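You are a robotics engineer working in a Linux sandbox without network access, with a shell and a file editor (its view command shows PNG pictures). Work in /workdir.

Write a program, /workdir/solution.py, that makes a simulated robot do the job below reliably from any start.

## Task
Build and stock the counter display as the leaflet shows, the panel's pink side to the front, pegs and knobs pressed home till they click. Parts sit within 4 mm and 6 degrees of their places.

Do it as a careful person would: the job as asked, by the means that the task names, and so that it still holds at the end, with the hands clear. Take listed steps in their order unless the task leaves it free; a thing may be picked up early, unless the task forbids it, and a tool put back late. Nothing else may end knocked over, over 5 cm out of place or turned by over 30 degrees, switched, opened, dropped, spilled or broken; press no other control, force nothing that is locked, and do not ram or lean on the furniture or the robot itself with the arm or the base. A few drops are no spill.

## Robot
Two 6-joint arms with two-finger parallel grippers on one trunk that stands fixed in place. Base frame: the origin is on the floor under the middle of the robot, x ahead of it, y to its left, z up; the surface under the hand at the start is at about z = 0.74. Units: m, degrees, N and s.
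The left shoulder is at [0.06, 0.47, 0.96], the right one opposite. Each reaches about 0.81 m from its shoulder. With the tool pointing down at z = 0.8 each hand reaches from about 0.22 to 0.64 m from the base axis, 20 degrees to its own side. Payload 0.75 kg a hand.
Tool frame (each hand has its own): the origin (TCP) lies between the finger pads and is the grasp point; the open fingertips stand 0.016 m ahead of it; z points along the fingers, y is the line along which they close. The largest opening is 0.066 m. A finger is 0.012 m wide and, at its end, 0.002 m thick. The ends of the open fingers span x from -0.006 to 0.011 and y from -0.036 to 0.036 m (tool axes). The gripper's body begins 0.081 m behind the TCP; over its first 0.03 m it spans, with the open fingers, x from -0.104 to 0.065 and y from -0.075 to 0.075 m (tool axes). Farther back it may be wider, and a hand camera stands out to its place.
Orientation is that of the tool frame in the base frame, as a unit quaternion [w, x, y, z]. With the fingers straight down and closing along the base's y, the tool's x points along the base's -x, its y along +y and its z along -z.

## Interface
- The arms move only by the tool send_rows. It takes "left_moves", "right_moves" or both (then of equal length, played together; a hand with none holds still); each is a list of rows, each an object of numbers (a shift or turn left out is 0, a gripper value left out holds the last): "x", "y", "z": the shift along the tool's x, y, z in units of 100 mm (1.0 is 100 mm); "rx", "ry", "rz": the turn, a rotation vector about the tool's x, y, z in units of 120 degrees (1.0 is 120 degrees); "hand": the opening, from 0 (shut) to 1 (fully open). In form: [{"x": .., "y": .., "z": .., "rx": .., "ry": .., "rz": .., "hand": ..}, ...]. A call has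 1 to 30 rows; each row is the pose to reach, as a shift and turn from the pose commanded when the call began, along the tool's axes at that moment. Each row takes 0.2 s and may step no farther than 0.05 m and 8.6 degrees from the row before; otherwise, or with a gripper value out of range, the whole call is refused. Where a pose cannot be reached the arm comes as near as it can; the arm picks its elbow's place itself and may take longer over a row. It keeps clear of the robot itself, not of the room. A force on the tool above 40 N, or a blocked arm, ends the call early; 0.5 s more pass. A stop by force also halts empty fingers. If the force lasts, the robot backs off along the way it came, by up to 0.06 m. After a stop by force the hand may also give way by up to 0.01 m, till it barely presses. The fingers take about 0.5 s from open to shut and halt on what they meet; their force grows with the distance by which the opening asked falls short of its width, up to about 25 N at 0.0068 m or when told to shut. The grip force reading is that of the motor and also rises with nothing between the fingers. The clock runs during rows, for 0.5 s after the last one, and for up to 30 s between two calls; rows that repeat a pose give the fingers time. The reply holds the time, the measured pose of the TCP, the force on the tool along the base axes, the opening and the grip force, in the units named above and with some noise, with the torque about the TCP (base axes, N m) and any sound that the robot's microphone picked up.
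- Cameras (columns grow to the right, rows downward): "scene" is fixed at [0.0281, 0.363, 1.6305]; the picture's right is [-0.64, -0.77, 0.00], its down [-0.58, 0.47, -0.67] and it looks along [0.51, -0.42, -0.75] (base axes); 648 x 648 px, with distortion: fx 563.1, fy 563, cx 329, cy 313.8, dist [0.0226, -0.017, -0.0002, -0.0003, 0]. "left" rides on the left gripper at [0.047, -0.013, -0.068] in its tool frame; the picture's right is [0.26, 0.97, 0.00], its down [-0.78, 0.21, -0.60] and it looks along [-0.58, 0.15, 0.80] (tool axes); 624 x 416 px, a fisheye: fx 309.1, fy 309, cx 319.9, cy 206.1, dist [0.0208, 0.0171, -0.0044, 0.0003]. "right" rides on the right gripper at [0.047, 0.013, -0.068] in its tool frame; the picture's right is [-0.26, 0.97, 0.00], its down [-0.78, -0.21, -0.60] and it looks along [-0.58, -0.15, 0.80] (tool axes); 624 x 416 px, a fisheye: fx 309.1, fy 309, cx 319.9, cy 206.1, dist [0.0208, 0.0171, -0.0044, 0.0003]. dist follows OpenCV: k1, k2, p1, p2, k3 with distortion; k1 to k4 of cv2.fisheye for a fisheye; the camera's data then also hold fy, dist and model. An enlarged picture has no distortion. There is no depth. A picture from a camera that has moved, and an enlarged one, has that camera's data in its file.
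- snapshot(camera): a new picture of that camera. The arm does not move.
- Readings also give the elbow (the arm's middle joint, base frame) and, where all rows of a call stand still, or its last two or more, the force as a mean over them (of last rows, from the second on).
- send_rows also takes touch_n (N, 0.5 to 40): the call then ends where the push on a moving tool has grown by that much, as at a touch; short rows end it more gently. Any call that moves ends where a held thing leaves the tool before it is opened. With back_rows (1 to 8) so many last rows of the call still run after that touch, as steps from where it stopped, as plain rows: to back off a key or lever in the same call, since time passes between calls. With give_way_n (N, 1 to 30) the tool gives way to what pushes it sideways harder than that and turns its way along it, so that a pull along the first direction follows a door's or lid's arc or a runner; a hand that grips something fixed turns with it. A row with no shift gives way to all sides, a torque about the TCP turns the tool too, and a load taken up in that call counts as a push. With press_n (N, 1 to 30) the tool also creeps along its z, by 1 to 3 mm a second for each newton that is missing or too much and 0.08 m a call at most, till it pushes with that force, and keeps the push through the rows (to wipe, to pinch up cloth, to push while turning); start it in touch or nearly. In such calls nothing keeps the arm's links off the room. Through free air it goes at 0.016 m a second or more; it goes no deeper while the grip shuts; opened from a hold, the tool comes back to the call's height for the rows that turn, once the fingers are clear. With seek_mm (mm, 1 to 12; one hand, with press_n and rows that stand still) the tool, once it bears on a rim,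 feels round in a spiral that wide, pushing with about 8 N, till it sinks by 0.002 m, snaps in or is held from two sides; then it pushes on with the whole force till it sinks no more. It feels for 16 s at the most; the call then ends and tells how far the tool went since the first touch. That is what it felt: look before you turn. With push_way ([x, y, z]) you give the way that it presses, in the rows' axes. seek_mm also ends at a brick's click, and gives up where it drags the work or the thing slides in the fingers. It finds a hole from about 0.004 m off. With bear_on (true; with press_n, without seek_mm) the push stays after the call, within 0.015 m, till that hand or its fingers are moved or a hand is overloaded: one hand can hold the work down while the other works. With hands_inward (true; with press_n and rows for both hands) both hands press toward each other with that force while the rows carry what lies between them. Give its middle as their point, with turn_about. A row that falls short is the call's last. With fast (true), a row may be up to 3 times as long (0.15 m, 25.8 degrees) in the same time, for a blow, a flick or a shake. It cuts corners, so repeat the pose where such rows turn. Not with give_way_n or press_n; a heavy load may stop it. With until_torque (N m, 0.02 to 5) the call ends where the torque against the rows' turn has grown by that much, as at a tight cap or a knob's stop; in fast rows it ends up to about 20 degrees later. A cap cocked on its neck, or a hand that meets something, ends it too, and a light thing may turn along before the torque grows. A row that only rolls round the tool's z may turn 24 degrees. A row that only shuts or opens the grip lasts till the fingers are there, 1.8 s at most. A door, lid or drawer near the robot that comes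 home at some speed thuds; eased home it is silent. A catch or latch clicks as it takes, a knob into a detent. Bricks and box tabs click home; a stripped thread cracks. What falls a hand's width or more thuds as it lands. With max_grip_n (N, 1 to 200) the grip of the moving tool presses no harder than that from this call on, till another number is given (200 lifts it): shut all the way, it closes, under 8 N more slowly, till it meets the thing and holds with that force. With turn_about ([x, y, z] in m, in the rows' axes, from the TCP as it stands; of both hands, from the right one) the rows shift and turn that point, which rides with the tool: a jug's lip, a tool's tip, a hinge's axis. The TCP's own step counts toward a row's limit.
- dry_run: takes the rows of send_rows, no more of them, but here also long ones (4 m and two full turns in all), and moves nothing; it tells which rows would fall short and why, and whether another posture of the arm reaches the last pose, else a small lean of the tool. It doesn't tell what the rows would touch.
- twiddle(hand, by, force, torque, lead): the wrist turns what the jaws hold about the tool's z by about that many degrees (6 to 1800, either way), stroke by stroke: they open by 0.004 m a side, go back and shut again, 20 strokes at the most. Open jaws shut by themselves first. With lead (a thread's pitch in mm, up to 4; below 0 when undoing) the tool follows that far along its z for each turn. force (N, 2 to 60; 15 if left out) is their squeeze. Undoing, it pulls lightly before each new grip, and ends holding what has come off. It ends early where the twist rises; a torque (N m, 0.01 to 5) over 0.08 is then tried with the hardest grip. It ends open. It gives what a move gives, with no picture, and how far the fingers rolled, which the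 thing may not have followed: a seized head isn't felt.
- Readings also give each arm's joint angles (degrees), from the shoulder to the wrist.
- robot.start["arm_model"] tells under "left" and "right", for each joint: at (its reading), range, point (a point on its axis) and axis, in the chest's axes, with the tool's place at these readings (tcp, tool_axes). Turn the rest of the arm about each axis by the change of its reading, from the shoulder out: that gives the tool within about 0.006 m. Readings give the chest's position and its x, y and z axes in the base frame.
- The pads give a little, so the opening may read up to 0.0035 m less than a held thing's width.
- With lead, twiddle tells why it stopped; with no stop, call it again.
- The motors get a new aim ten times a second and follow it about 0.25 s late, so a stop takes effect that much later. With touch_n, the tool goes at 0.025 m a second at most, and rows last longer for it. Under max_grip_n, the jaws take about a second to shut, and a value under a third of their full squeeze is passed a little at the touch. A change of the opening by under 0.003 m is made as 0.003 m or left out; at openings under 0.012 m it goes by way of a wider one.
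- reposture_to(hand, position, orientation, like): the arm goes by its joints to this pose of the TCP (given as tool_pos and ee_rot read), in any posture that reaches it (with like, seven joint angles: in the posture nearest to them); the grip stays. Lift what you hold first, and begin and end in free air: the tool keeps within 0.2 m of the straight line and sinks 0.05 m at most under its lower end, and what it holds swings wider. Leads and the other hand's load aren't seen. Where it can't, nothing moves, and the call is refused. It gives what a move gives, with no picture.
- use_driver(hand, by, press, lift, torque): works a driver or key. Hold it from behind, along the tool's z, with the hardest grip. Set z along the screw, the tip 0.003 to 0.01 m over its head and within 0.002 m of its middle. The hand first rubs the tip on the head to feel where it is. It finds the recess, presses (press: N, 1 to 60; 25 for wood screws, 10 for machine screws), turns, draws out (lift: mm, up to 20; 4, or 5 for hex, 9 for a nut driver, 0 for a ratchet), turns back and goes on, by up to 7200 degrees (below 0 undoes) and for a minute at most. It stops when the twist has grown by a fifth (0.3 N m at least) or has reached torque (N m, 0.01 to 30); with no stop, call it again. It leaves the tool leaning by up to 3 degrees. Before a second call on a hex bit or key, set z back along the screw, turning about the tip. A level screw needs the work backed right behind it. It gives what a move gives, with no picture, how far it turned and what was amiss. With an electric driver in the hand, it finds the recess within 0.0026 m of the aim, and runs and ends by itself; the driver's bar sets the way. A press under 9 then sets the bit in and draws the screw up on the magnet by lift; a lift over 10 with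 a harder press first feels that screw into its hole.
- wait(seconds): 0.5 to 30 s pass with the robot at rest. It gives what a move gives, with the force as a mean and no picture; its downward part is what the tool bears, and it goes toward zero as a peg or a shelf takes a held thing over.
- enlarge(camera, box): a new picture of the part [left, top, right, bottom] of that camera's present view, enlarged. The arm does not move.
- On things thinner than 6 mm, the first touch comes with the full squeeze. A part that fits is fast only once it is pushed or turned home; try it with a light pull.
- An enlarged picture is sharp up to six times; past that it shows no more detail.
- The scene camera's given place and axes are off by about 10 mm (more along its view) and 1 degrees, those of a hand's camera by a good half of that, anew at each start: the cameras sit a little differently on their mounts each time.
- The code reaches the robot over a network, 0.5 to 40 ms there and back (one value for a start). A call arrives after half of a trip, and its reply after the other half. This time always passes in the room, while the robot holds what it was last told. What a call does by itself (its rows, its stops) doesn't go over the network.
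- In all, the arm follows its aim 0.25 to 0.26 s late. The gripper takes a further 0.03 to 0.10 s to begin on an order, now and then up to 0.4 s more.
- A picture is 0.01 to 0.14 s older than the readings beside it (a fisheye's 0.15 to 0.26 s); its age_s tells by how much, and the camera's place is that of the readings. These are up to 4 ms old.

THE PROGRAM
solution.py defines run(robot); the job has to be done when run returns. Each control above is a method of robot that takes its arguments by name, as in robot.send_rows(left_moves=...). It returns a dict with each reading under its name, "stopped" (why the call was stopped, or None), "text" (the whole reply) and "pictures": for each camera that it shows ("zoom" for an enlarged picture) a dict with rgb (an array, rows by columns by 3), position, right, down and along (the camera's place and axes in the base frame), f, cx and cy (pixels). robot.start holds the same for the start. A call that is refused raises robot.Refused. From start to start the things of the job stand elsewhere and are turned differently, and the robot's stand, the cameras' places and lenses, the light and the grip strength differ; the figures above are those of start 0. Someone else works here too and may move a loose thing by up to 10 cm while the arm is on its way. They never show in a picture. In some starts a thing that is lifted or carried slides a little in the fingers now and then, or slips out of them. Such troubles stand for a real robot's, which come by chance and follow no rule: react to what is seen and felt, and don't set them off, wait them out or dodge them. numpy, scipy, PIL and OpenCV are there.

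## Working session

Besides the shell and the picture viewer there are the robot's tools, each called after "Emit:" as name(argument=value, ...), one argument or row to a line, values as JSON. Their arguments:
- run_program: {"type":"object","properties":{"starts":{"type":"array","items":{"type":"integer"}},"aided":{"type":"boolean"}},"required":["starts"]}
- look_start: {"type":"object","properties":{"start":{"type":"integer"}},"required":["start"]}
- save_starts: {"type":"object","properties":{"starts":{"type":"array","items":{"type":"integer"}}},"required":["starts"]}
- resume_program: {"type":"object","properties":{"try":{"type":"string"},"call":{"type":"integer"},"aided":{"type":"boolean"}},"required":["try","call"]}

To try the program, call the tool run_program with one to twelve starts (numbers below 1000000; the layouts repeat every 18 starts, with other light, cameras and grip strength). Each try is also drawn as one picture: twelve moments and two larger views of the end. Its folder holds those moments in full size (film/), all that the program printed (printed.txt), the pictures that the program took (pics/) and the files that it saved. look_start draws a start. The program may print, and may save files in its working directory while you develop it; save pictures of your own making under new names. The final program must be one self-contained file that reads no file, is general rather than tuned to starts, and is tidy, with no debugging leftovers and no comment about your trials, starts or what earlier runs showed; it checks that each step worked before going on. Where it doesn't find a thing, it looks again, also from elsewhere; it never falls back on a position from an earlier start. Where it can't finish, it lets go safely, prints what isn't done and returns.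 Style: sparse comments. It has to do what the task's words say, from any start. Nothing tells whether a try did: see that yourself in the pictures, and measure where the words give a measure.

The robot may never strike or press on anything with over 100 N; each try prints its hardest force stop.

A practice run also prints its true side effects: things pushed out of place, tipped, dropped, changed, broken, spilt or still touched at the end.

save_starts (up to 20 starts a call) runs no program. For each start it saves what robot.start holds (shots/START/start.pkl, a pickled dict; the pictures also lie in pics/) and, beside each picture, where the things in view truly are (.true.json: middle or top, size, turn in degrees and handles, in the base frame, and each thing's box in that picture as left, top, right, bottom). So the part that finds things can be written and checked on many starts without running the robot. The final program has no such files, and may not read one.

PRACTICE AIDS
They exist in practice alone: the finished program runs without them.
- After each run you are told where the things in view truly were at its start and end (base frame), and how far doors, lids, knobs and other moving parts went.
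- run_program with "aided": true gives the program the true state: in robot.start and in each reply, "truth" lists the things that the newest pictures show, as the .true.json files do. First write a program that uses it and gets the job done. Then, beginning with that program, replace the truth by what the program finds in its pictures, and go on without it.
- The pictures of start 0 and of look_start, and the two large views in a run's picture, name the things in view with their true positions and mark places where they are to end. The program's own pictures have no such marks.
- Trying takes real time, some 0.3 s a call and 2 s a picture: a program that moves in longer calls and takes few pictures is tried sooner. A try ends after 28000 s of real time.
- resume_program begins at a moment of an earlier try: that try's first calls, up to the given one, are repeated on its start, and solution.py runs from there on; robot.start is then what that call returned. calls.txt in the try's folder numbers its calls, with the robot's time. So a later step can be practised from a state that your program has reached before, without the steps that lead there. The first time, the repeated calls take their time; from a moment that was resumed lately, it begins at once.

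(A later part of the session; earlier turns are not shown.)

View /workdir/runs/019_start6/film.png

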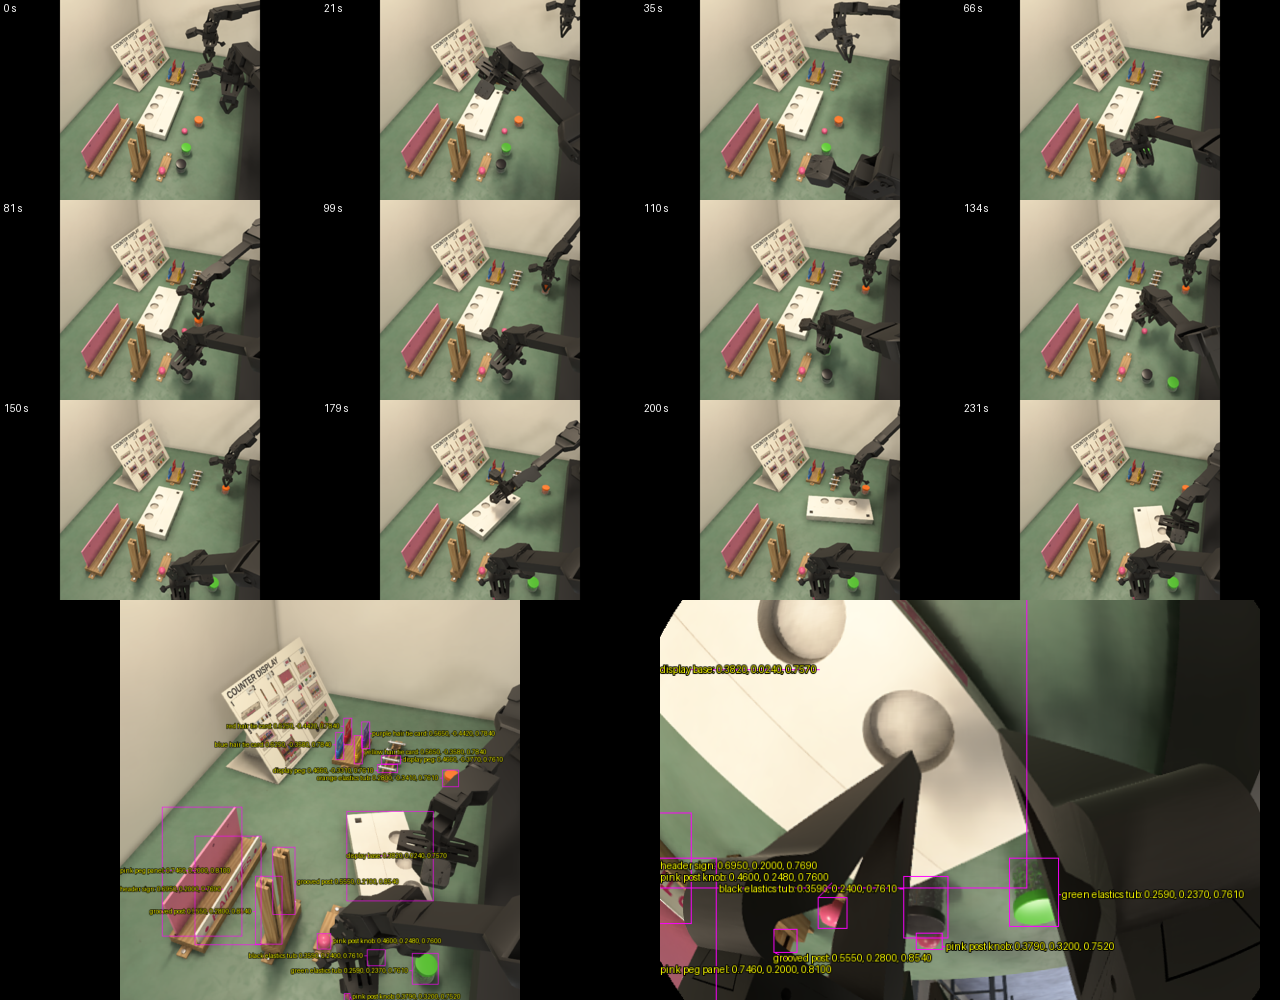

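```bash
cd /workdir; wc -l src/*.py dev/*.py; cat src/01_math.py src/02_parts.py
```

```text
   288 src/01_math.py
   109 src/02_parts.py
   205 src/03_vision.py
    91 src/04_belief.py
   156 src/05_arm.py
   226 src/06_motion.py
   196 src/07_looking.py
   184 src/08_finding.py
   136 src/09_handling.py
   177 src/10_base.py
    11 dev/an0.py
    31 dev/an1.py
    11 dev/an2.py
    30 dev/an3.py
    13 dev/an4.py
    38 dev/c1.py
     9 dev/d1.py
    18 dev/d2.py
    17 dev/d3.py
    21 dev/d4.py
    16 dev/d5.py
    21 dev/d6.py
    17 dev/d7.py
    17 dev/d8.py
    27 dev/dry.py
     9 dev/e1.py
    38 dev/f1.py
    45 dev/f2.py
    30 dev/f3.py
    15 dev/h1.py
    14 dev/h2.py
    23 dev/harness.py
   123 dev/k0.py
    79 dev/lib.py
    22 dev/log.py
    60 dev/m0.py
    31 dev/m1.py
    18 dev/m2.py
    10 dev/m3.py
    15 dev/m4.py
    17 dev/off.py
    39 dev/s1.py
  2653 total
"""Builds and stocks the counter display with two arms, guided by its own pictures."""
import functools
import itertools

import cv2
import numpy as np
from scipy.sparse.csgraph import dijkstra
from scipy.spatial import ConvexHull
from scipy.spatial.distance import cdist
from scipy.spatial.transform import Rotation

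MM = 1e-3
DEG = np.pi / 180
X, Y, Z = np.eye(3)
TABLE = 0.74
RNG = np.random.default_rng(0)


class Trouble(Exception):
    """A step that did not work."""


# ---------------------------------------------------------------- geometry

def unit(v):
    v = np.asarray(v, float)
    return v / np.maximum(np.linalg.norm(v, axis=-1, keepdims=True), 1e-12)


def norm(v):
    return np.linalg.norm(v, axis=-1)


def rot(vector):
    return Rotation.from_rotvec(vector).as_matrix()


def rotvec(matrix):
    return Rotation.from_matrix(matrix).as_rotvec()


def pose(position=(0, 0, 0), rotation=np.eye(3)):
    m = np.zeros(np.broadcast_shapes(np.shape(position)[:-1], np.shape(rotation)[:-2]) + (4, 4))
    m[..., :3, :3], m[..., :3, 3], m[..., 3, 3] = rotation, position, 1
    return m


def turn(vector):
    return pose(rotation=rot(vector))


def spin(axis, angles):
    """Rotation matrices about one of the coordinate axes."""
    i, j = (axis + 1) % 3, (axis + 2) % 3
    m = np.zeros(np.shape(angles) + (3, 3))
    m[..., axis, axis] = 1
    m[..., i, i] = m[..., j, j] = np.cos(angles)
    m[..., j, i], m[..., i, j] = np.sin(angles), -np.sin(angles)
    return m


def inv(m):
    back = np.swapaxes(m[..., :3, :3], -1, -2)
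    return pose(-(back @ m[..., :3, 3:])[..., 0], back)


def apply(m, points):
    if np.ndim(points) == 1:
        return m[..., :3, :3] @ np.asarray(points) + m[..., :3, 3]
    return np.asarray(points) @ np.swapaxes(m[..., :3, :3], -1, -2) + m[..., None, :3, 3]


def nudge(twist):
    return pose(twist[:3], rot(twist[3:]))


def offset(a, b):
    """The shift and turn, in a's axes, that lead from pose a to pose b."""
    d = inv(a) @ b
    return np.r_[d[:3, 3], rotvec(d[:3, :3])]


def shifted(m, shift):
    return pose(shift) @ m


def adjoint(m):
    """Carries a twist from the frame m to the frame in which m is given."""
    r = m[:3, :3]
    return np.block([[r, np.cross(m[:3, 3], r.T).T], [np.zeros((3, 3)), r]])


def frame(position, z, y):
    z = unit(z)
    y = unit(y - z * (y * z).sum(-1, keepdims=True))
    return pose(position, np.stack(np.broadcast_arrays(np.cross(y, z), y, z), -1))


def between(a, b, shares):
    """Poses on the straight way from a to b."""
    shares = np.asarray(shares, float)[:, None]
    return pose(a[:3, 3] + shares * (b - a)[:3, 3], a[:3, :3] @ rot(shares * offset(a, b)[3:]))


def alignment(a, b):
    """The smallest rotation that takes direction a to direction b."""
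    return rot(unit(np.cross(a, b) + 1e-9 * np.cross(a, (0.3, 0.5, 0.8))) * angle_between(a, b))


def grid(*axes):
    return np.stack(np.meshgrid(*axes, indexing="ij"), -1).reshape(-1, len(axes))


def variances(shift, twist):
    """A covariance from spreads in mm and degrees."""
    return np.diag(np.r_[np.ones(3) * shift * MM, np.ones(3) * twist * DEG] ** 2)


def heading(angle):
    return np.stack([np.cos(angle), np.sin(angle), np.zeros(np.shape(angle))], -1)


def bearing(v):
    return np.arctan2(v[..., 1], v[..., 0])


def wrap(angle):
    return (angle + np.pi) % (2 * np.pi) - np.pi


def angle_between(a, b):
    return np.arccos(np.clip((unit(a) * unit(b)).sum(-1), -1, 1))


def aim(position, azimuth, tilt, roll=0.0):
    """A tool pose that points down, leaned by tilt towards azimuth and rolled about itself."""
    return pose(position, spin(2, azimuth) @ spin(1, np.pi - tilt) @ spin(2, roll))


# ---------------------------------------------------------------- shapes

class Solid:
    """A convex piece, kept as half spaces."""

    def __init__(self, corners):
        self.corners = np.asarray(corners, float)
        planes = ConvexHull(self.corners).equations
        self.planes = planes[np.unique(planes.round(6), axis=0, return_index=True)[1]]
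        self.centre = (self.corners.min(0) + self.corners.max(0)) / 2
        self.radius = norm(self.corners - self.centre).max()

    def distance(self, points):
        return (points @ self.planes[:, :3].T + self.planes[:, 3]).max(-1)

    def blocks(self, points, eye):
        """Whether the piece lies between each point and the eye."""
        way = eye - points
        along = np.clip(((self.centre - points) * way).sum(1) / (way * way).sum(1), 0, 1)
        near = norm(points + along[:, None] * way - self.centre) < self.radius
        height = points[near] @ self.planes[:, :3].T + self.planes[:, 3]
        slope = way[near] @ self.planes[:, :3].T
        t = -height / np.where(abs(slope) < 1e-12, 1e-12, slope)
        enter = np.where(slope <= -1e-12, t, 0).max(1, initial=0)
        leave = np.where(slope > -1e-12, t, 1).min(1, initial=1)
        near[near] = enter < leave
        return near


class Shape:
    """A part's solids, and the edges and round outlines by which a picture shows it. Sizes in mm."""

    def __init__(self, colour, spacing=1.0):
        self.colour, self.spacing = colour, spacing * MM
        self.solids, self.rods, self.balls = [], [], []
        self.marks = np.zeros((0, 4, 3))  # point, tangent and the normals of the two faces
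        self.groups = np.zeros(0, int)

    def _add(self, marks):
        self.marks = np.concatenate([self.marks, marks])
        self.groups = np.r_[self.groups, np.full(len(marks), self.groups.max(initial=-1) + 1)]
        return self

    def edge(self, a, b, first, second):
        a, b = np.array(a) * MM, np.array(b) * MM
        n = max(2, int(norm(b - a) / self.spacing))
        return self._add(np.array([[a + (b - a) * (i + 0.5) / n, unit(b - a), unit(first), unit(second)]
                                   for i in range(n)]))

    def block(self, corners, edges=True):
        solid = Solid(np.array(corners) * MM)
        self.solids.append(solid)
        on = abs(solid.corners @ solid.planes[:, :3].T + solid.planes[:, 3]) < 1e-7
        for i, j in itertools.combinations(range(len(solid.planes)), 2):
            ends = solid.corners[on[:, i] & on[:, j]] / MM
            if edges and len(ends) == 2:
                self.edge(*ends, solid.planes[i, :3], solid.planes[j, :3])
        return self

    def box(self, xs, ys, zs, edges=True):
        return self.block(list(itertools.product(xs, ys, zs)), edges)

    def ring(self, centre, face, radius, wall=1):
        """A round edge on a face; wall is 1 for the end of a rod and -1 for the rim of a hole."""
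        spokes = ring_of(face, max(16, int(2 * np.pi * radius * MM / self.spacing)))
        for arc in np.array_split(spokes, 4):
            self._add(np.array([[(np.array(centre) + radius * s) * MM, np.cross(face, s), face, wall * s]
                                for s in arc]))
        return self

    def rod(self, a, b, radius, rims=(True, True)):
        a, b = np.array(a, float), np.array(b, float)
        axis = unit(b - a)
        self.solids.append(Solid([(end + radius * s) * MM for end in (a, b) for s in ring_of(axis, 12)]))
        self.rods.append((a * MM, b * MM, radius * MM))
        for end, face, rim in zip((a, b), (-axis, axis), rims):
            if rim:
                self.ring(end, face, radius)
        return self

    def ball(self, centre, radius, floor=-np.inf):
        ways = unit([w for w in itertools.product((-1, 0, 1), repeat=3) if any(w)])
        corners = np.array(centre) + radius * ways
        corners[:, 2] = np.maximum(corners[:, 2], floor)
        self.solids.append(Solid(corners * MM))
        self.balls.append((np.array(centre) * MM, radius * MM, floor * MM))
        return self

    def distance(self, points):
        return np.min([s.distance(points) for s in self.solids], axis=0)

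    def radius(self):
        return max(solid.radius for solid in self.solids)

    def beads(self):
        """Small spheres (x, y, z, radius) that stand in for the shape while it is carried."""
        beads = [np.r_[centre, radius] for centre, radius, _ in self.balls]
        for a, b, radius in self.rods:
            beads += [np.r_[c, radius] for c in np.linspace(a, b, int(norm(b - a) / radius) + 2)[1:-1]]
        for solid in self.solids:
            on = abs(solid.corners @ solid.planes[:, :3].T + solid.planes[:, 3]) < 1e-7
            for i, j in itertools.combinations(range(len(on)), 2):
                a, b = solid.corners[[i, j]]
                if (on[i] & on[j]).sum() > 1:
                    beads += [np.r_[c, 0] for c in np.linspace(a, b, int(norm(b - a) / 0.012) + 2)]
        beads = np.array(beads)
        return beads[np.unique((beads / 0.004).round(), axis=0, return_index=True)[1]]

    def joined(self):
        """Drops the edges that lie in a joint between two pieces; holes are added after this."""
        point, _, first, second = self.marks.transpose(1, 0, 2)
        keep = (self.distance(point + 2e-4 * (first - 0.3 * second)) > 0) & \
               (self.distance(point + 2e-4 * (second - 0.3 * first)) > 0)
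        self.marks, self.groups = self.marks[keep], self.groups[keep]
        return self

    def outline(self, eye):
        """Edge marks and their groups as seen from eye, round outlines included."""
        marks, groups = [self.marks], [self.groups]

        def add(points, tangents, normals):
            lean = 1e-3 * unit(eye - points)
            marks.append(np.stack([points, tangents, normals + lean, normals - lean], 1))
            groups.append(np.full(len(points), 1000 + len(groups)))

        for a, b, radius in self.rods:
            axis = unit(b - a)
            across = (eye - a) - axis * np.dot(eye - a, axis)
            if norm(across) > 1.05 * radius:
                c = radius / norm(across)
                n = max(2, int(norm(b - a) / self.spacing))
                spine = a + (b - a) * ((np.arange(n) + 0.5) / n)[:, None]
                for side in (-1, 1):
                    normal = c * unit(across) + side * np.sqrt(1 - c * c) * np.cross(axis, unit(across))
                    add(spine + radius * normal, np.tile(axis, (n, 1)), np.tile(normal, (n, 1)))
        for centre, radius, floor in self.balls:
            way, c = unit(eye - centre), radius / norm(eye - centre)
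            for arc in np.array_split(ring_of(way, int(2 * np.pi * radius / self.spacing)), 4):
                normals = c * way + np.sqrt(1 - c * c) * arc
                keep = (centre + radius * normals)[:, 2] > floor
                add((centre + radius * normals)[keep], np.cross(way, arc)[keep], normals[keep])
        return np.concatenate(marks), np.concatenate(groups)


def ring_of(axis, n):
    a = unit(np.cross(axis, X if abs(axis[0]) < 0.8 else Y))
    angles = (np.arange(n) * 2 * np.pi / n)[:, None]
    return a * np.cos(angles) + np.cross(axis, a) * np.sin(angles)


# ---------------------------------------------------------------- the parts (mm)

BASE_HEIGHT, SOCKET_U, SOCKET_V = 34.0, 141.7, 48.0
WELLS, WELL_V, WELL_DEPTH = (-75.0, 0.0, 75.0), -40.0, 12.0
POST_HEIGHT, TENON_X, TENON_LENGTH = 180.0, 4.0, 30.0
PANEL_HEIGHT, HEADER_HEIGHT = 131.0, 50.0
HOLES, HOLE_DROP = (-96.0, -32.0, 32.0, 96.0), 16.5
CARD_HOLE = 14.5
KNOB_FLAT = 11.0


def base_shape():
    """x runs along the base, y to its rear; the origin is the middle of its top."""
    shape = Shape("white", 2.0).box((-165, 165), (-75, 75), (-BASE_HEIGHT, 0))
    for u in (-SOCKET_U, SOCKET_U):
        for a, b in ((X, Y), (Y, -X), (-X, -Y), (-Y, X)):
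            middle = np.array([u, SOCKET_V, 0]) + 8.0 * a
            shape.edge(middle - 8.0 * b, middle + 8.0 * b, Z, -a)
    for u in WELLS:
        shape.ring((u, WELL_V, 0), Z, 22.0, -1)
    return shape


def post_shape():
    """x is the way the groove opens; the origin is the foot of the dowel."""
    foot = -POST_HEIGHT
    shape = Shape("wood", 1.5).box((-8, 8), (-11, 11), (foot, 0))
    for s in (-1, 1):
        shape.block([(x, s * y, z) for x in (8, 15.7) for y, z in ((11, 0), (4.5, 0), (3, -4), (3, foot), (11, foot))])
    shape.box((TENON_X - 7.5, TENON_X + 7.5), (-7.5, 7.5), (foot - TENON_LENGTH, foot))
    return shape.joined().rod((0, 0, 0), (0, 0, 8), 3.0, (False, False)).ring((0, 0, 9.5), Z, 2.3)


def panel_shape():
    """x runs along the panel, y to its rear; the origin is the middle of its top edge."""
    shape = Shape("pink", 1.5).box((-136.5, 136.5), (-2.5, 2.5), (-PANEL_HEIGHT, 0))
    for u in HOLES:
        shape.ring((u, -2.5, -HOLE_DROP), -Y, 3.3, -1)
    return shape


def header_shape():
    return Shape("white", 2.0).box((-136.5, 136.5), (-2.5, 2.5), (-HEADER_HEIGHT, 0))


def peg_shape():
    """z runs towards the stub; the origin is the face of the collar that meets the panel."""
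    shape = Shape("steel", 0.7).rod((0, 0, -3), (0, 0, 0), 9.5).rod((0, 0, -43), (0, 0, -3), 4.75, (False, False))
    return shape.rod((0, 0, 0), (0, 0, 4.5), 3.8, (False, False)).ball((0, 0, -46.5), 5.8)


def card_shape(colour):
    """y runs to the card's back; the origin is the middle of its hole."""
    shape = Shape(colour, 1.0).box((-24, 24), (-1, 1), (CARD_HOLE - 82, CARD_HOLE))
    shape.box((-28, 28), (-5, 5), (CARD_HOLE - 72, CARD_HOLE - 42), edges=False).joined()
    return shape.ring((0, -1, 0), -Y, 7.5, -1).ring((0, 1, 0), Y, 7.5, -1)


def knob_shape():
    """The origin is the middle of the ball; the hole opens towards -z."""
    return Shape("pink", 1.0).ball((0, 0, 0), 14, -KNOB_FLAT)


def tub_shape(colour):
    """The origin is the middle of the lid's top."""
    shape = Shape(colour, 1.0).rod((0, 0, -9), (0, 0, 0), 21)
    shape.solids.append(Solid([(z * Z + 20 * s) * MM for z in (-42, -9) for s in ring_of(Z, 12)]))
    return shape


def rack_shape(half_length, half_width, height):
    """A block that is screwed down by a tab at each end."""
    shape = Shape("wood").box((-half_length, half_length), (-half_width, half_width), (0, height), False)
    return shape.box((-half_length - 24, half_length + 24), (-11, 11), (0, 6), False)


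def fingers_shape(width):
    """The fingers' outline as the hand's own camera sees it, in the tool frame."""
    shape = Shape("finger", 0.8)
    corners = np.array([(13.5, 12.0, -8), (8.7, 1.5, 16), (8.7, 0, 16), (-1.1, -0.15, 15.65), (-11.8, 2.8, -14)])
    front, back, inner, outer = (1, 0, 0.35), (-1, 0, 0.33), (0, -1, -0.08), (0, 1, 0.3)
    for side in (-1, 1):
        flip = np.array([1, side, 1])
        line = (corners + Y * width / MM / 2) * flip
        for i, (first, second) in enumerate(((front, outer), (front, Z), (inner, Z), (inner, back))):
            shape.edge(line[i], line[i + 1], flip * first, flip * second)
    return shape


def finger_beads():
    """Spheres that fill one finger, whose tip's inner face lies at y = 0."""
    beads = []
    for z in (15, 12, 8.5, 4, -1.5, -8, -16, -26, -38, -50, -64):
        left, right = np.interp(z, (-64, -52, -14, 16), (-22, -29, -11.8, -1.1)), np.interp(z, (-64, -52, -35, 16), (22, 33, 21, 8.7))
        inner, outer = 0.094 * (16 - z), np.interp(z, (-64, -40, -8, 16), (28, 24, 12, 1.5))
        radius = (outer - inner) / 2
        count = int((right - left) / max(1.6 * radius, 3.5)) + 1
        beads += [(x, inner + radius, z, radius) for x in np.linspace(left + radius, right - radius, count)]
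    return np.array(beads) * MM


def palm_beads(side):
    """Spheres that fill the gripper's body, both cameras and the wrist."""
    beads = [(x, y, -84, 15) for x in (-8, 5) for y in np.linspace(-64, 64, 9)]
    beads += [(x, 0, -110, 27) for x in (-18, 0)] + [(-52, 0, -122, 17), (26, 0, -94, 14)]
    beads += [(x, y, z, 15) for x, z in ((-72, -123), (-78, -108), (-93, -115), (-94, -105)) for y in (-10, 10)]
    beads += [(55, -15 * side, -77, 13), (38, -10 * side, -84, 9), (0, 0, -150, 40), (0, 0, -195, 36)]
    return np.array(beads) * MM
```

```bash
cd /workdir; cat src/03_vision.py src/04_belief.py
```

```text
# ---------------------------------------------------------------- pictures

TABLE_COLOUR = np.array([0.795, 1.0, 0.835])
COLOURS = {  # hue and its half width, then the ranges of saturation and brightness
    "pink": (338, 15, 0.22, 0.85, 0.15, 9), "red": (357, 9, 0.55, 9, 0.15, 9),
    "orange": (21, 11, 0.62, 9, 0.35, 9), "wood": (34, 17, 0.27, 0.70, 0.10, 9),
    "yellow": (50, 11, 0.62, 9, 0.20, 9), "green": (108, 20, 0.42, 9, 0.25, 9),
    "blue": (208, 17, 0.45, 9, 0.15, 9), "purple": (268, 22, 0.38, 9, 0.12, 9),
    "table": (135, 40, 0.10, 0.40, 0.12, 9), "white": (0, 999, -9, 0.13, 0.42, 9),
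    "steel": (0, 999, -9, 0.13, 0.22, 9), "black": (0, 999, -9, 0.16, -9, 9), "finger": (0, 999, -9, 9, -9, 0.26)}


def likeness(hsv, colour):
    hue, width, s0, s1, v0, v1 = COLOURS[colour]
    h, s, v = hsv[..., 0], hsv[..., 1], hsv[..., 2]
    margins = ((width - abs((h - hue + 180) % 360 - 180)) / 8, (s - s0) / 0.08, (s1 - s) / 0.08,
               (v - v0) / 0.1, (v1 - v) / 0.1)
    return np.clip(0.5 + np.min(margins, axis=0), 0, 1)


def camera_pose(picture):
    u, _, v = np.linalg.svd(np.column_stack([picture["right"], picture["down"], picture["along"]]))
    return pose(picture["position"], u @ v)


class View:
    """One picture with its lens; points and rays are in the camera's own axes."""

    def __init__(self, picture, gain=1.0):
        self.rgb = np.minimum(picture["rgb"] * (gain / 255), np.min(gain)).astype(np.float32)
        self.height, self.width = self.rgb.shape[:2]
        self.focal = np.array([picture["f"], picture.get("fy", picture["f"])])
        self.middle = np.array([picture["cx"], picture["cy"]])
        self.fisheye = picture.get("model") == "fisheye"
        self.dist = np.asarray(picture.get("dist", np.zeros(4)), float)
        self.hsv = cv2.cvtColor(cv2.GaussianBlur(self.rgb, (0, 0), 0.8), cv2.COLOR_RGB2HSV)
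        self.colour = self.likeness = None

    def _bend(self, radius):
        k = self.dist
        if self.fisheye:
            t2 = radius ** 2
            return radius * (1 + t2 * (k[0] + t2 * (k[1] + t2 * (k[2] + t2 * k[3]))))
        r2 = np.minimum(radius ** 2, 2.5)
        return radius * (1 + r2 * (k[0] + r2 * k[1]))

    def project(self, points):
        side = np.maximum(norm(points[..., :2]), 1e-12)
        depth = points[..., 2]
        radius = np.minimum(np.arctan2(side, depth), 1.6) if self.fisheye else side / np.maximum(depth, 1e-4)
        return points[..., :2] * (self._bend(radius) / side)[..., None] * self.focal + self.middle

    def rays(self, pixels):
        flat = (np.asarray(pixels, float) - self.middle) / self.focal
        bent = np.maximum(norm(flat), 1e-12)
        radius = bent
        for _ in range(5):
            radius = radius * bent / self._bend(radius)
        angle = radius if self.fisheye else np.arctan(radius)
        return np.concatenate([flat * (np.sin(angle) / bent)[..., None], np.cos(angle)[..., None]], -1)

    def shows(self, pixels, border=3):
        inside = ((pixels >= border) & (pixels <= [self.width - 1 - border, self.height - 1 - border])).all(-1)
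        return inside & (norm(pixels - self.middle) < 1.08 * self.focal[0]) if self.fisheye else inside

    def like(self, colour):
        if colour != self.colour:
            self.colour, self.likeness = colour, likeness(self.hsv, colour).astype(np.float32)
        return self.likeness

    def layers(self, colour, levels, window):
        """Likeness, its slope and the colour slope's tensor in a window, at blurs that double with the level."""
        image = np.dstack([self.like(colour)[window], np.sqrt(self.rgb[window])])
        for _ in range(levels + 1):
            blurred = cv2.GaussianBlur(image, (0, 0), 1.0)
            gx, gy = (cv2.Sobel(blurred, cv2.CV_32F, *order) * 0.375 for order in ((1, 0), (0, 1)))
            tensor = [np.einsum("ijk,ijk->ij", a[..., 1:], b[..., 1:]) for a, b in ((gx, gx), (gx, gy), (gy, gy))]
            yield np.dstack([cv2.dilate(blurred[..., 0], np.ones((3, 3))), gx[..., 0], gy[..., 0]] + tensor)
            image = cv2.pyrDown(image)

    def sample(self, image, pixels):
        pixels = pixels.astype(np.float32)
        return cv2.remap(image, pixels[..., 0], pixels[..., 1], cv2.INTER_LINEAR, borderMode=cv2.BORDER_REPLICATE)


class Sight:
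    """The edges of a shape that a view should show, if the shape lies at `place` before the camera."""

    def __init__(self, view, shape, place, hidden, most=420):
        self.view, self.shape = view, shape
        eye = inv(place)[:3, 3]
        marks, groups = shape.outline(eye)
        to_eye = unit(eye - marks[:, 0])
        facing = (marks[:, 2:] * to_eye[:, None]).sum(-1) > 0
        pixels = view.project(apply(place, marks[:, 0]))
        keep = np.flatnonzero(facing.any(1) & view.shows(pixels) & (norm(np.cross(marks[:, 1], to_eye)) > 0.15))
        step = 3.0
        while True:
            cells = np.column_stack([groups[keep], pixels[keep] // step])
            keep = keep[np.unique(cells, axis=0, return_index=True)[1]]
            if len(keep) <= 1.5 * most:
                break
            step *= 1.5
        lifted = marks[keep, 0] + 4e-4 * unit(marks[keep, 2] + marks[keep, 3])
        covered = hidden(apply(place, lifted))
        for solid in shape.solids:
            covered |= solid.blocks(lifted, eye)
        keep = keep[~covered]
        self.marks, self.groups, self.border = marks[keep], groups[keep], ~facing[keep].all(1)
        self.index = keep
        self.move(place)

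    def move(self, place):
        """Pixels, outward normals and how the pixels follow a twist of the shape."""
        point, tangent, first, second = self.marks.transpose(1, 0, 2)
        self.pixels = self.view.project(apply(place, point))
        slope = np.stack([self.view.project(apply(place, point + 1e-5 * e)) - self.pixels for e in np.eye(3)], -1) / 1e-5
        self.along = unit((slope @ tangent[..., None])[..., 0])
        self.normals = self.along[:, ::-1] * [1, -1]
        outward = (slope @ (first + second)[..., None])[..., 0]
        self.normals *= np.where((outward * self.normals).sum(1) < 0, -1, 1)[:, None]
        self.follow = np.concatenate([slope, np.cross(point[:, None], slope)], -1)
        self.across = (self.normals[:, None] @ self.follow)[:, 0]

    def search(self, spread):
        """The twist, of those that `spread` allows, that best lays the edges on the picture."""
        values, vectors = np.linalg.eigh(spread)
        root = vectors * np.sqrt(np.maximum(values, 1e-14))
        some = RNG.permutation(len(self.pixels))[:170]
        follow, across = self.follow[some] @ root, self.across[some] @ root
        nx, ny = self.normals[some].T
        weights = np.array([0 * nx, -nx * self.border[some], -ny * self.border[some]], np.float32).T
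        squares = np.array([nx * nx, 2 * nx * ny, ny * ny], np.float32).T
        scatter = 1.3 * np.sqrt((across ** 2).sum(1).mean())
        if scatter < 1.5:
            return np.zeros(6)
        guesses = np.vstack([np.zeros(6), 1.3 * RNG.normal(size=(1400, 6))])
        level = int(np.clip(np.log2(max(scatter, 1) / 2.2), 0, 5))
        low = np.maximum(self.pixels.min(0) - 4 * scatter - 8, 0).astype(int)
        high = (self.pixels.max(0) + 4 * scatter + 8).astype(int)
        pyramid = list(self.view.layers(self.shape.colour, level, np.s_[low[1]:high[1], low[0]:high[0]]))
        for level in [level] + [k for k in range(level, -1, -1) for _ in range(2)]:
            layers = pyramid[level]
            moved = (guesses @ follow.reshape(-1, 6).T).reshape(len(guesses), -1, 2)
            at = np.rint((self.pixels[some] - low + moved) / 2 ** level).astype(int)
            got = layers[np.clip(at[..., 1], 0, layers.shape[0] - 1), np.clip(at[..., 0], 0, layers.shape[1] - 1)]
            sharp = np.maximum((got[..., 3:] * squares).sum(-1), 0)
            sharp *= sharp / (got[..., 3] + got[..., 5] + 1e-6)
            score = 0.7 * np.clip((got[..., :3] * weights).sum(-1), -0.3, 0.8) \
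                + (0.3 + 0.7 * got[..., 0]) * np.sqrt(sharp) / (np.sqrt(sharp) + 0.07)
            best = guesses[np.argsort(0.003 * (guesses ** 2).sum(1) - score.mean(1))[:24]]
            blur = np.linalg.inv(np.eye(6) * 3 + across.T @ across / len(some) * 6 / (1.1 * 2 ** level) ** 2)
            noise = RNG.multivariate_normal(np.zeros(6), blur + 0.15 * np.cov(best.T), 600, method="eigh")
            guesses = np.vstack([best, best[RNG.integers(0, 24, 600)] + noise])
        return root @ best[0]

    def measure(self, reach):
        """For each mark, how far the nearest clear edge lies along its normal, and how clear it is."""
        steps = np.arange(-reach - 1.5, reach + 1.6, 0.5)
        line = self.pixels[:, None] + steps[:, None] * self.normals[:, None]
        colour = np.mean([self.view.sample(self.view.rgb, line + k * self.along[:, None]) for k in (-1.5, 0, 1.5)], 0)
        contrast = norm(colour[:, 4:] - colour[:, :-4]) / (0.25 + colour.mean((1, 2)))[:, None]
        peak = (contrast[:, 1:-1] >= contrast[:, :-2]) & (contrast[:, 1:-1] > contrast[:, 2:])
        steps = steps[3:-3]
        pick = np.argmax(peak * np.sqrt(contrast[:, 1:-1]) * np.exp(-0.5 * (steps / reach) ** 2), axis=1)
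        rows = np.arange(len(pick))
        a, b, c = (contrast[rows, pick + k] for k in range(3))
        found = steps[pick] + 0.25 * np.clip((c - a) / (2 * b - a - c + 1e-9), -1, 1)
        sides = self.pixels[:, None] + (found[:, None] + [-4, -2, 2])[..., None] * self.normals[:, None]
        own = self.view.sample(self.view.like(self.shape.colour), sides)
        own = np.maximum(own[:, :2].max(1), own[:, 2] * ~self.border)
        return found, peak[rows, pick] * np.clip((b - 0.035) / 0.09, 0, 1) * (0.25 + 0.75 * own)


def match(view, shape, place, spread, hidden):
    """Fits a shape to a view. Gives the evidence on its twist (matrix, vector), the share of its
    edges that the picture bears out, and their number."""
    sight = Sight(view, shape, place, hidden)
    if len(sight.pixels) < 12:
        return None
    twist = sight.search(spread)
    sight = Sight(view, shape, place @ nudge(twist), hidden)
    if len(sight.pixels) < 12:
        return None
    _, group, counts = np.unique(sight.groups, return_inverse=True, return_counts=True)
    variance = (0.35 ** 2 + (0.1 * MM * norm(sight.across[:, :3])) ** 2) * (1 + counts[group] / 4)
    halo = 0.0  # bright things look a little larger
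    for reach, scale in ((4, 2.0), (3, 1.2), (2, 0.8), (2, 0.6)):
        found, clear = sight.measure(reach)
        rows = np.column_stack([sight.across, sight.border])
        wanted = found + sight.across @ twist
        for _ in range(3):
            miss = wanted - rows @ np.r_[twist, halo]
            weight = clear / (1 + (miss / scale) ** 2) ** 1.5 / variance
            h, g = rows.T @ (rows * weight[:, None]), rows.T @ (weight * wanted)
            h[6, 6] += 1 / 0.3 ** 2
            info, pull = h[:6, :6] - np.outer(h[6, :6], h[6, :6]) / h[6, 6], g[:6] - h[6, :6] * g[6] / h[6, 6]
            twist = spread @ np.linalg.solve(np.eye(6) + info @ spread, pull)
            halo = (g[6] - h[6, :6] @ twist) / h[6, 6]
        sight.move(place @ nudge(twist))
    good = np.minimum(2 * clear, 1) * (abs(miss) < 1.2)
    sight.good = good
    return info, pull, good.mean(), good.sum(), twist, sight


# ---------------------------------------------------------------- what is believed

class Belief:
    """One Gaussian over small corrections to every uncertain pose and joint."""

    def __init__(self, size=216):
        self.cov = np.zeros((size, size))
        self.members = []

    def enrol(self, member, count):
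        first = self.members[-1].slot.stop if self.members else 0
        self.members.append(member)
        return slice(first, first + count)

    def reset(self, slot, cov):
        self.cov[slot], self.cov[:, slot] = 0, 0
        self.cov[slot, slot] = cov

    def rewrite(self, slot, rows):
        self.cov[slot] = rows @ self.cov
        self.cov[:, slot] = self.cov @ rows.T

    def learn(self, rows, info, pull, floor):
        shared = self.cov @ rows.T
        gain = shared @ np.linalg.inv(np.eye(len(rows)) + info @ (rows @ shared + floor))
        self.cov -= gain @ info @ shared.T
        self.cov = (self.cov + self.cov.T) / 2
        step = gain @ pull
        for member in self.members:
            member.correct(step[member.slot])

    def save(self):
        return self.cov.copy(), [(member, dict(vars(member))) for member in self.members]

    def restore(self, saved):
        self.cov = saved[0].copy()
        for member, state in saved[1]:
            vars(member).update(state)


class Body:
    """An uncertain pose, given in the room or in another body."""

    def __init__(self, belief, name, shape=None):
        self.belief, self.name, self.shape = belief, name, shape
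        self.slot = belief.enrol(self, 6)
        self.parent, self.local, self.known = None, np.eye(4), False
        self.beads = shape.beads() if shape else None

    @property
    def pose(self):
        return self.parent.pose @ self.local if self.parent else self.local

    @property
    def position(self):
        return self.pose[:3, 3]

    def correct(self, step):
        if step.any():
            self.local = self.local @ nudge(step)

    def slope(self):
        """How this body's twist in the room follows the belief's corrections."""
        rows = self.parent.slope() if self.parent else np.zeros((6, len(self.belief.cov)))
        rows[:, self.slot] += adjoint(self.pose)
        return rows

    def slope_from(self, other):
        return adjoint(inv(self.pose)) @ (self.slope() - (other.slope() if other else 0))

    def put(self, place, cov, parent=None, about=None):
        """Starts afresh at a pose in the room; cov is given in the frame `about`."""
        self.parent, self.known = parent, True
        self.local = inv(parent.pose) @ place if parent else place
        self.belief.reset(self.slot, 0)
        self.loosen(cov, about)

    def loosen(self, cov, about=None):
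        carry = np.eye(6) if about is None else adjoint(inv(self.pose) @ about)
        self.belief.cov[self.slot, self.slot] += carry @ cov @ carry.T

    def attach(self, parent):
        place = self.pose
        self.belief.rewrite(self.slot, self.slope_from(parent))
        self.parent, self.local = parent, inv(parent.pose) @ place if parent else place

    def doubt(self, other, point=(0, 0, 0)):
        """The covariance of a point of this body against another body, in the room's axes."""
        rows = self.pose[:3, :3] @ (adjoint(inv(pose(point))) @ self.slope_from(other))[:3]
        return rows @ self.belief.cov @ rows.T
```

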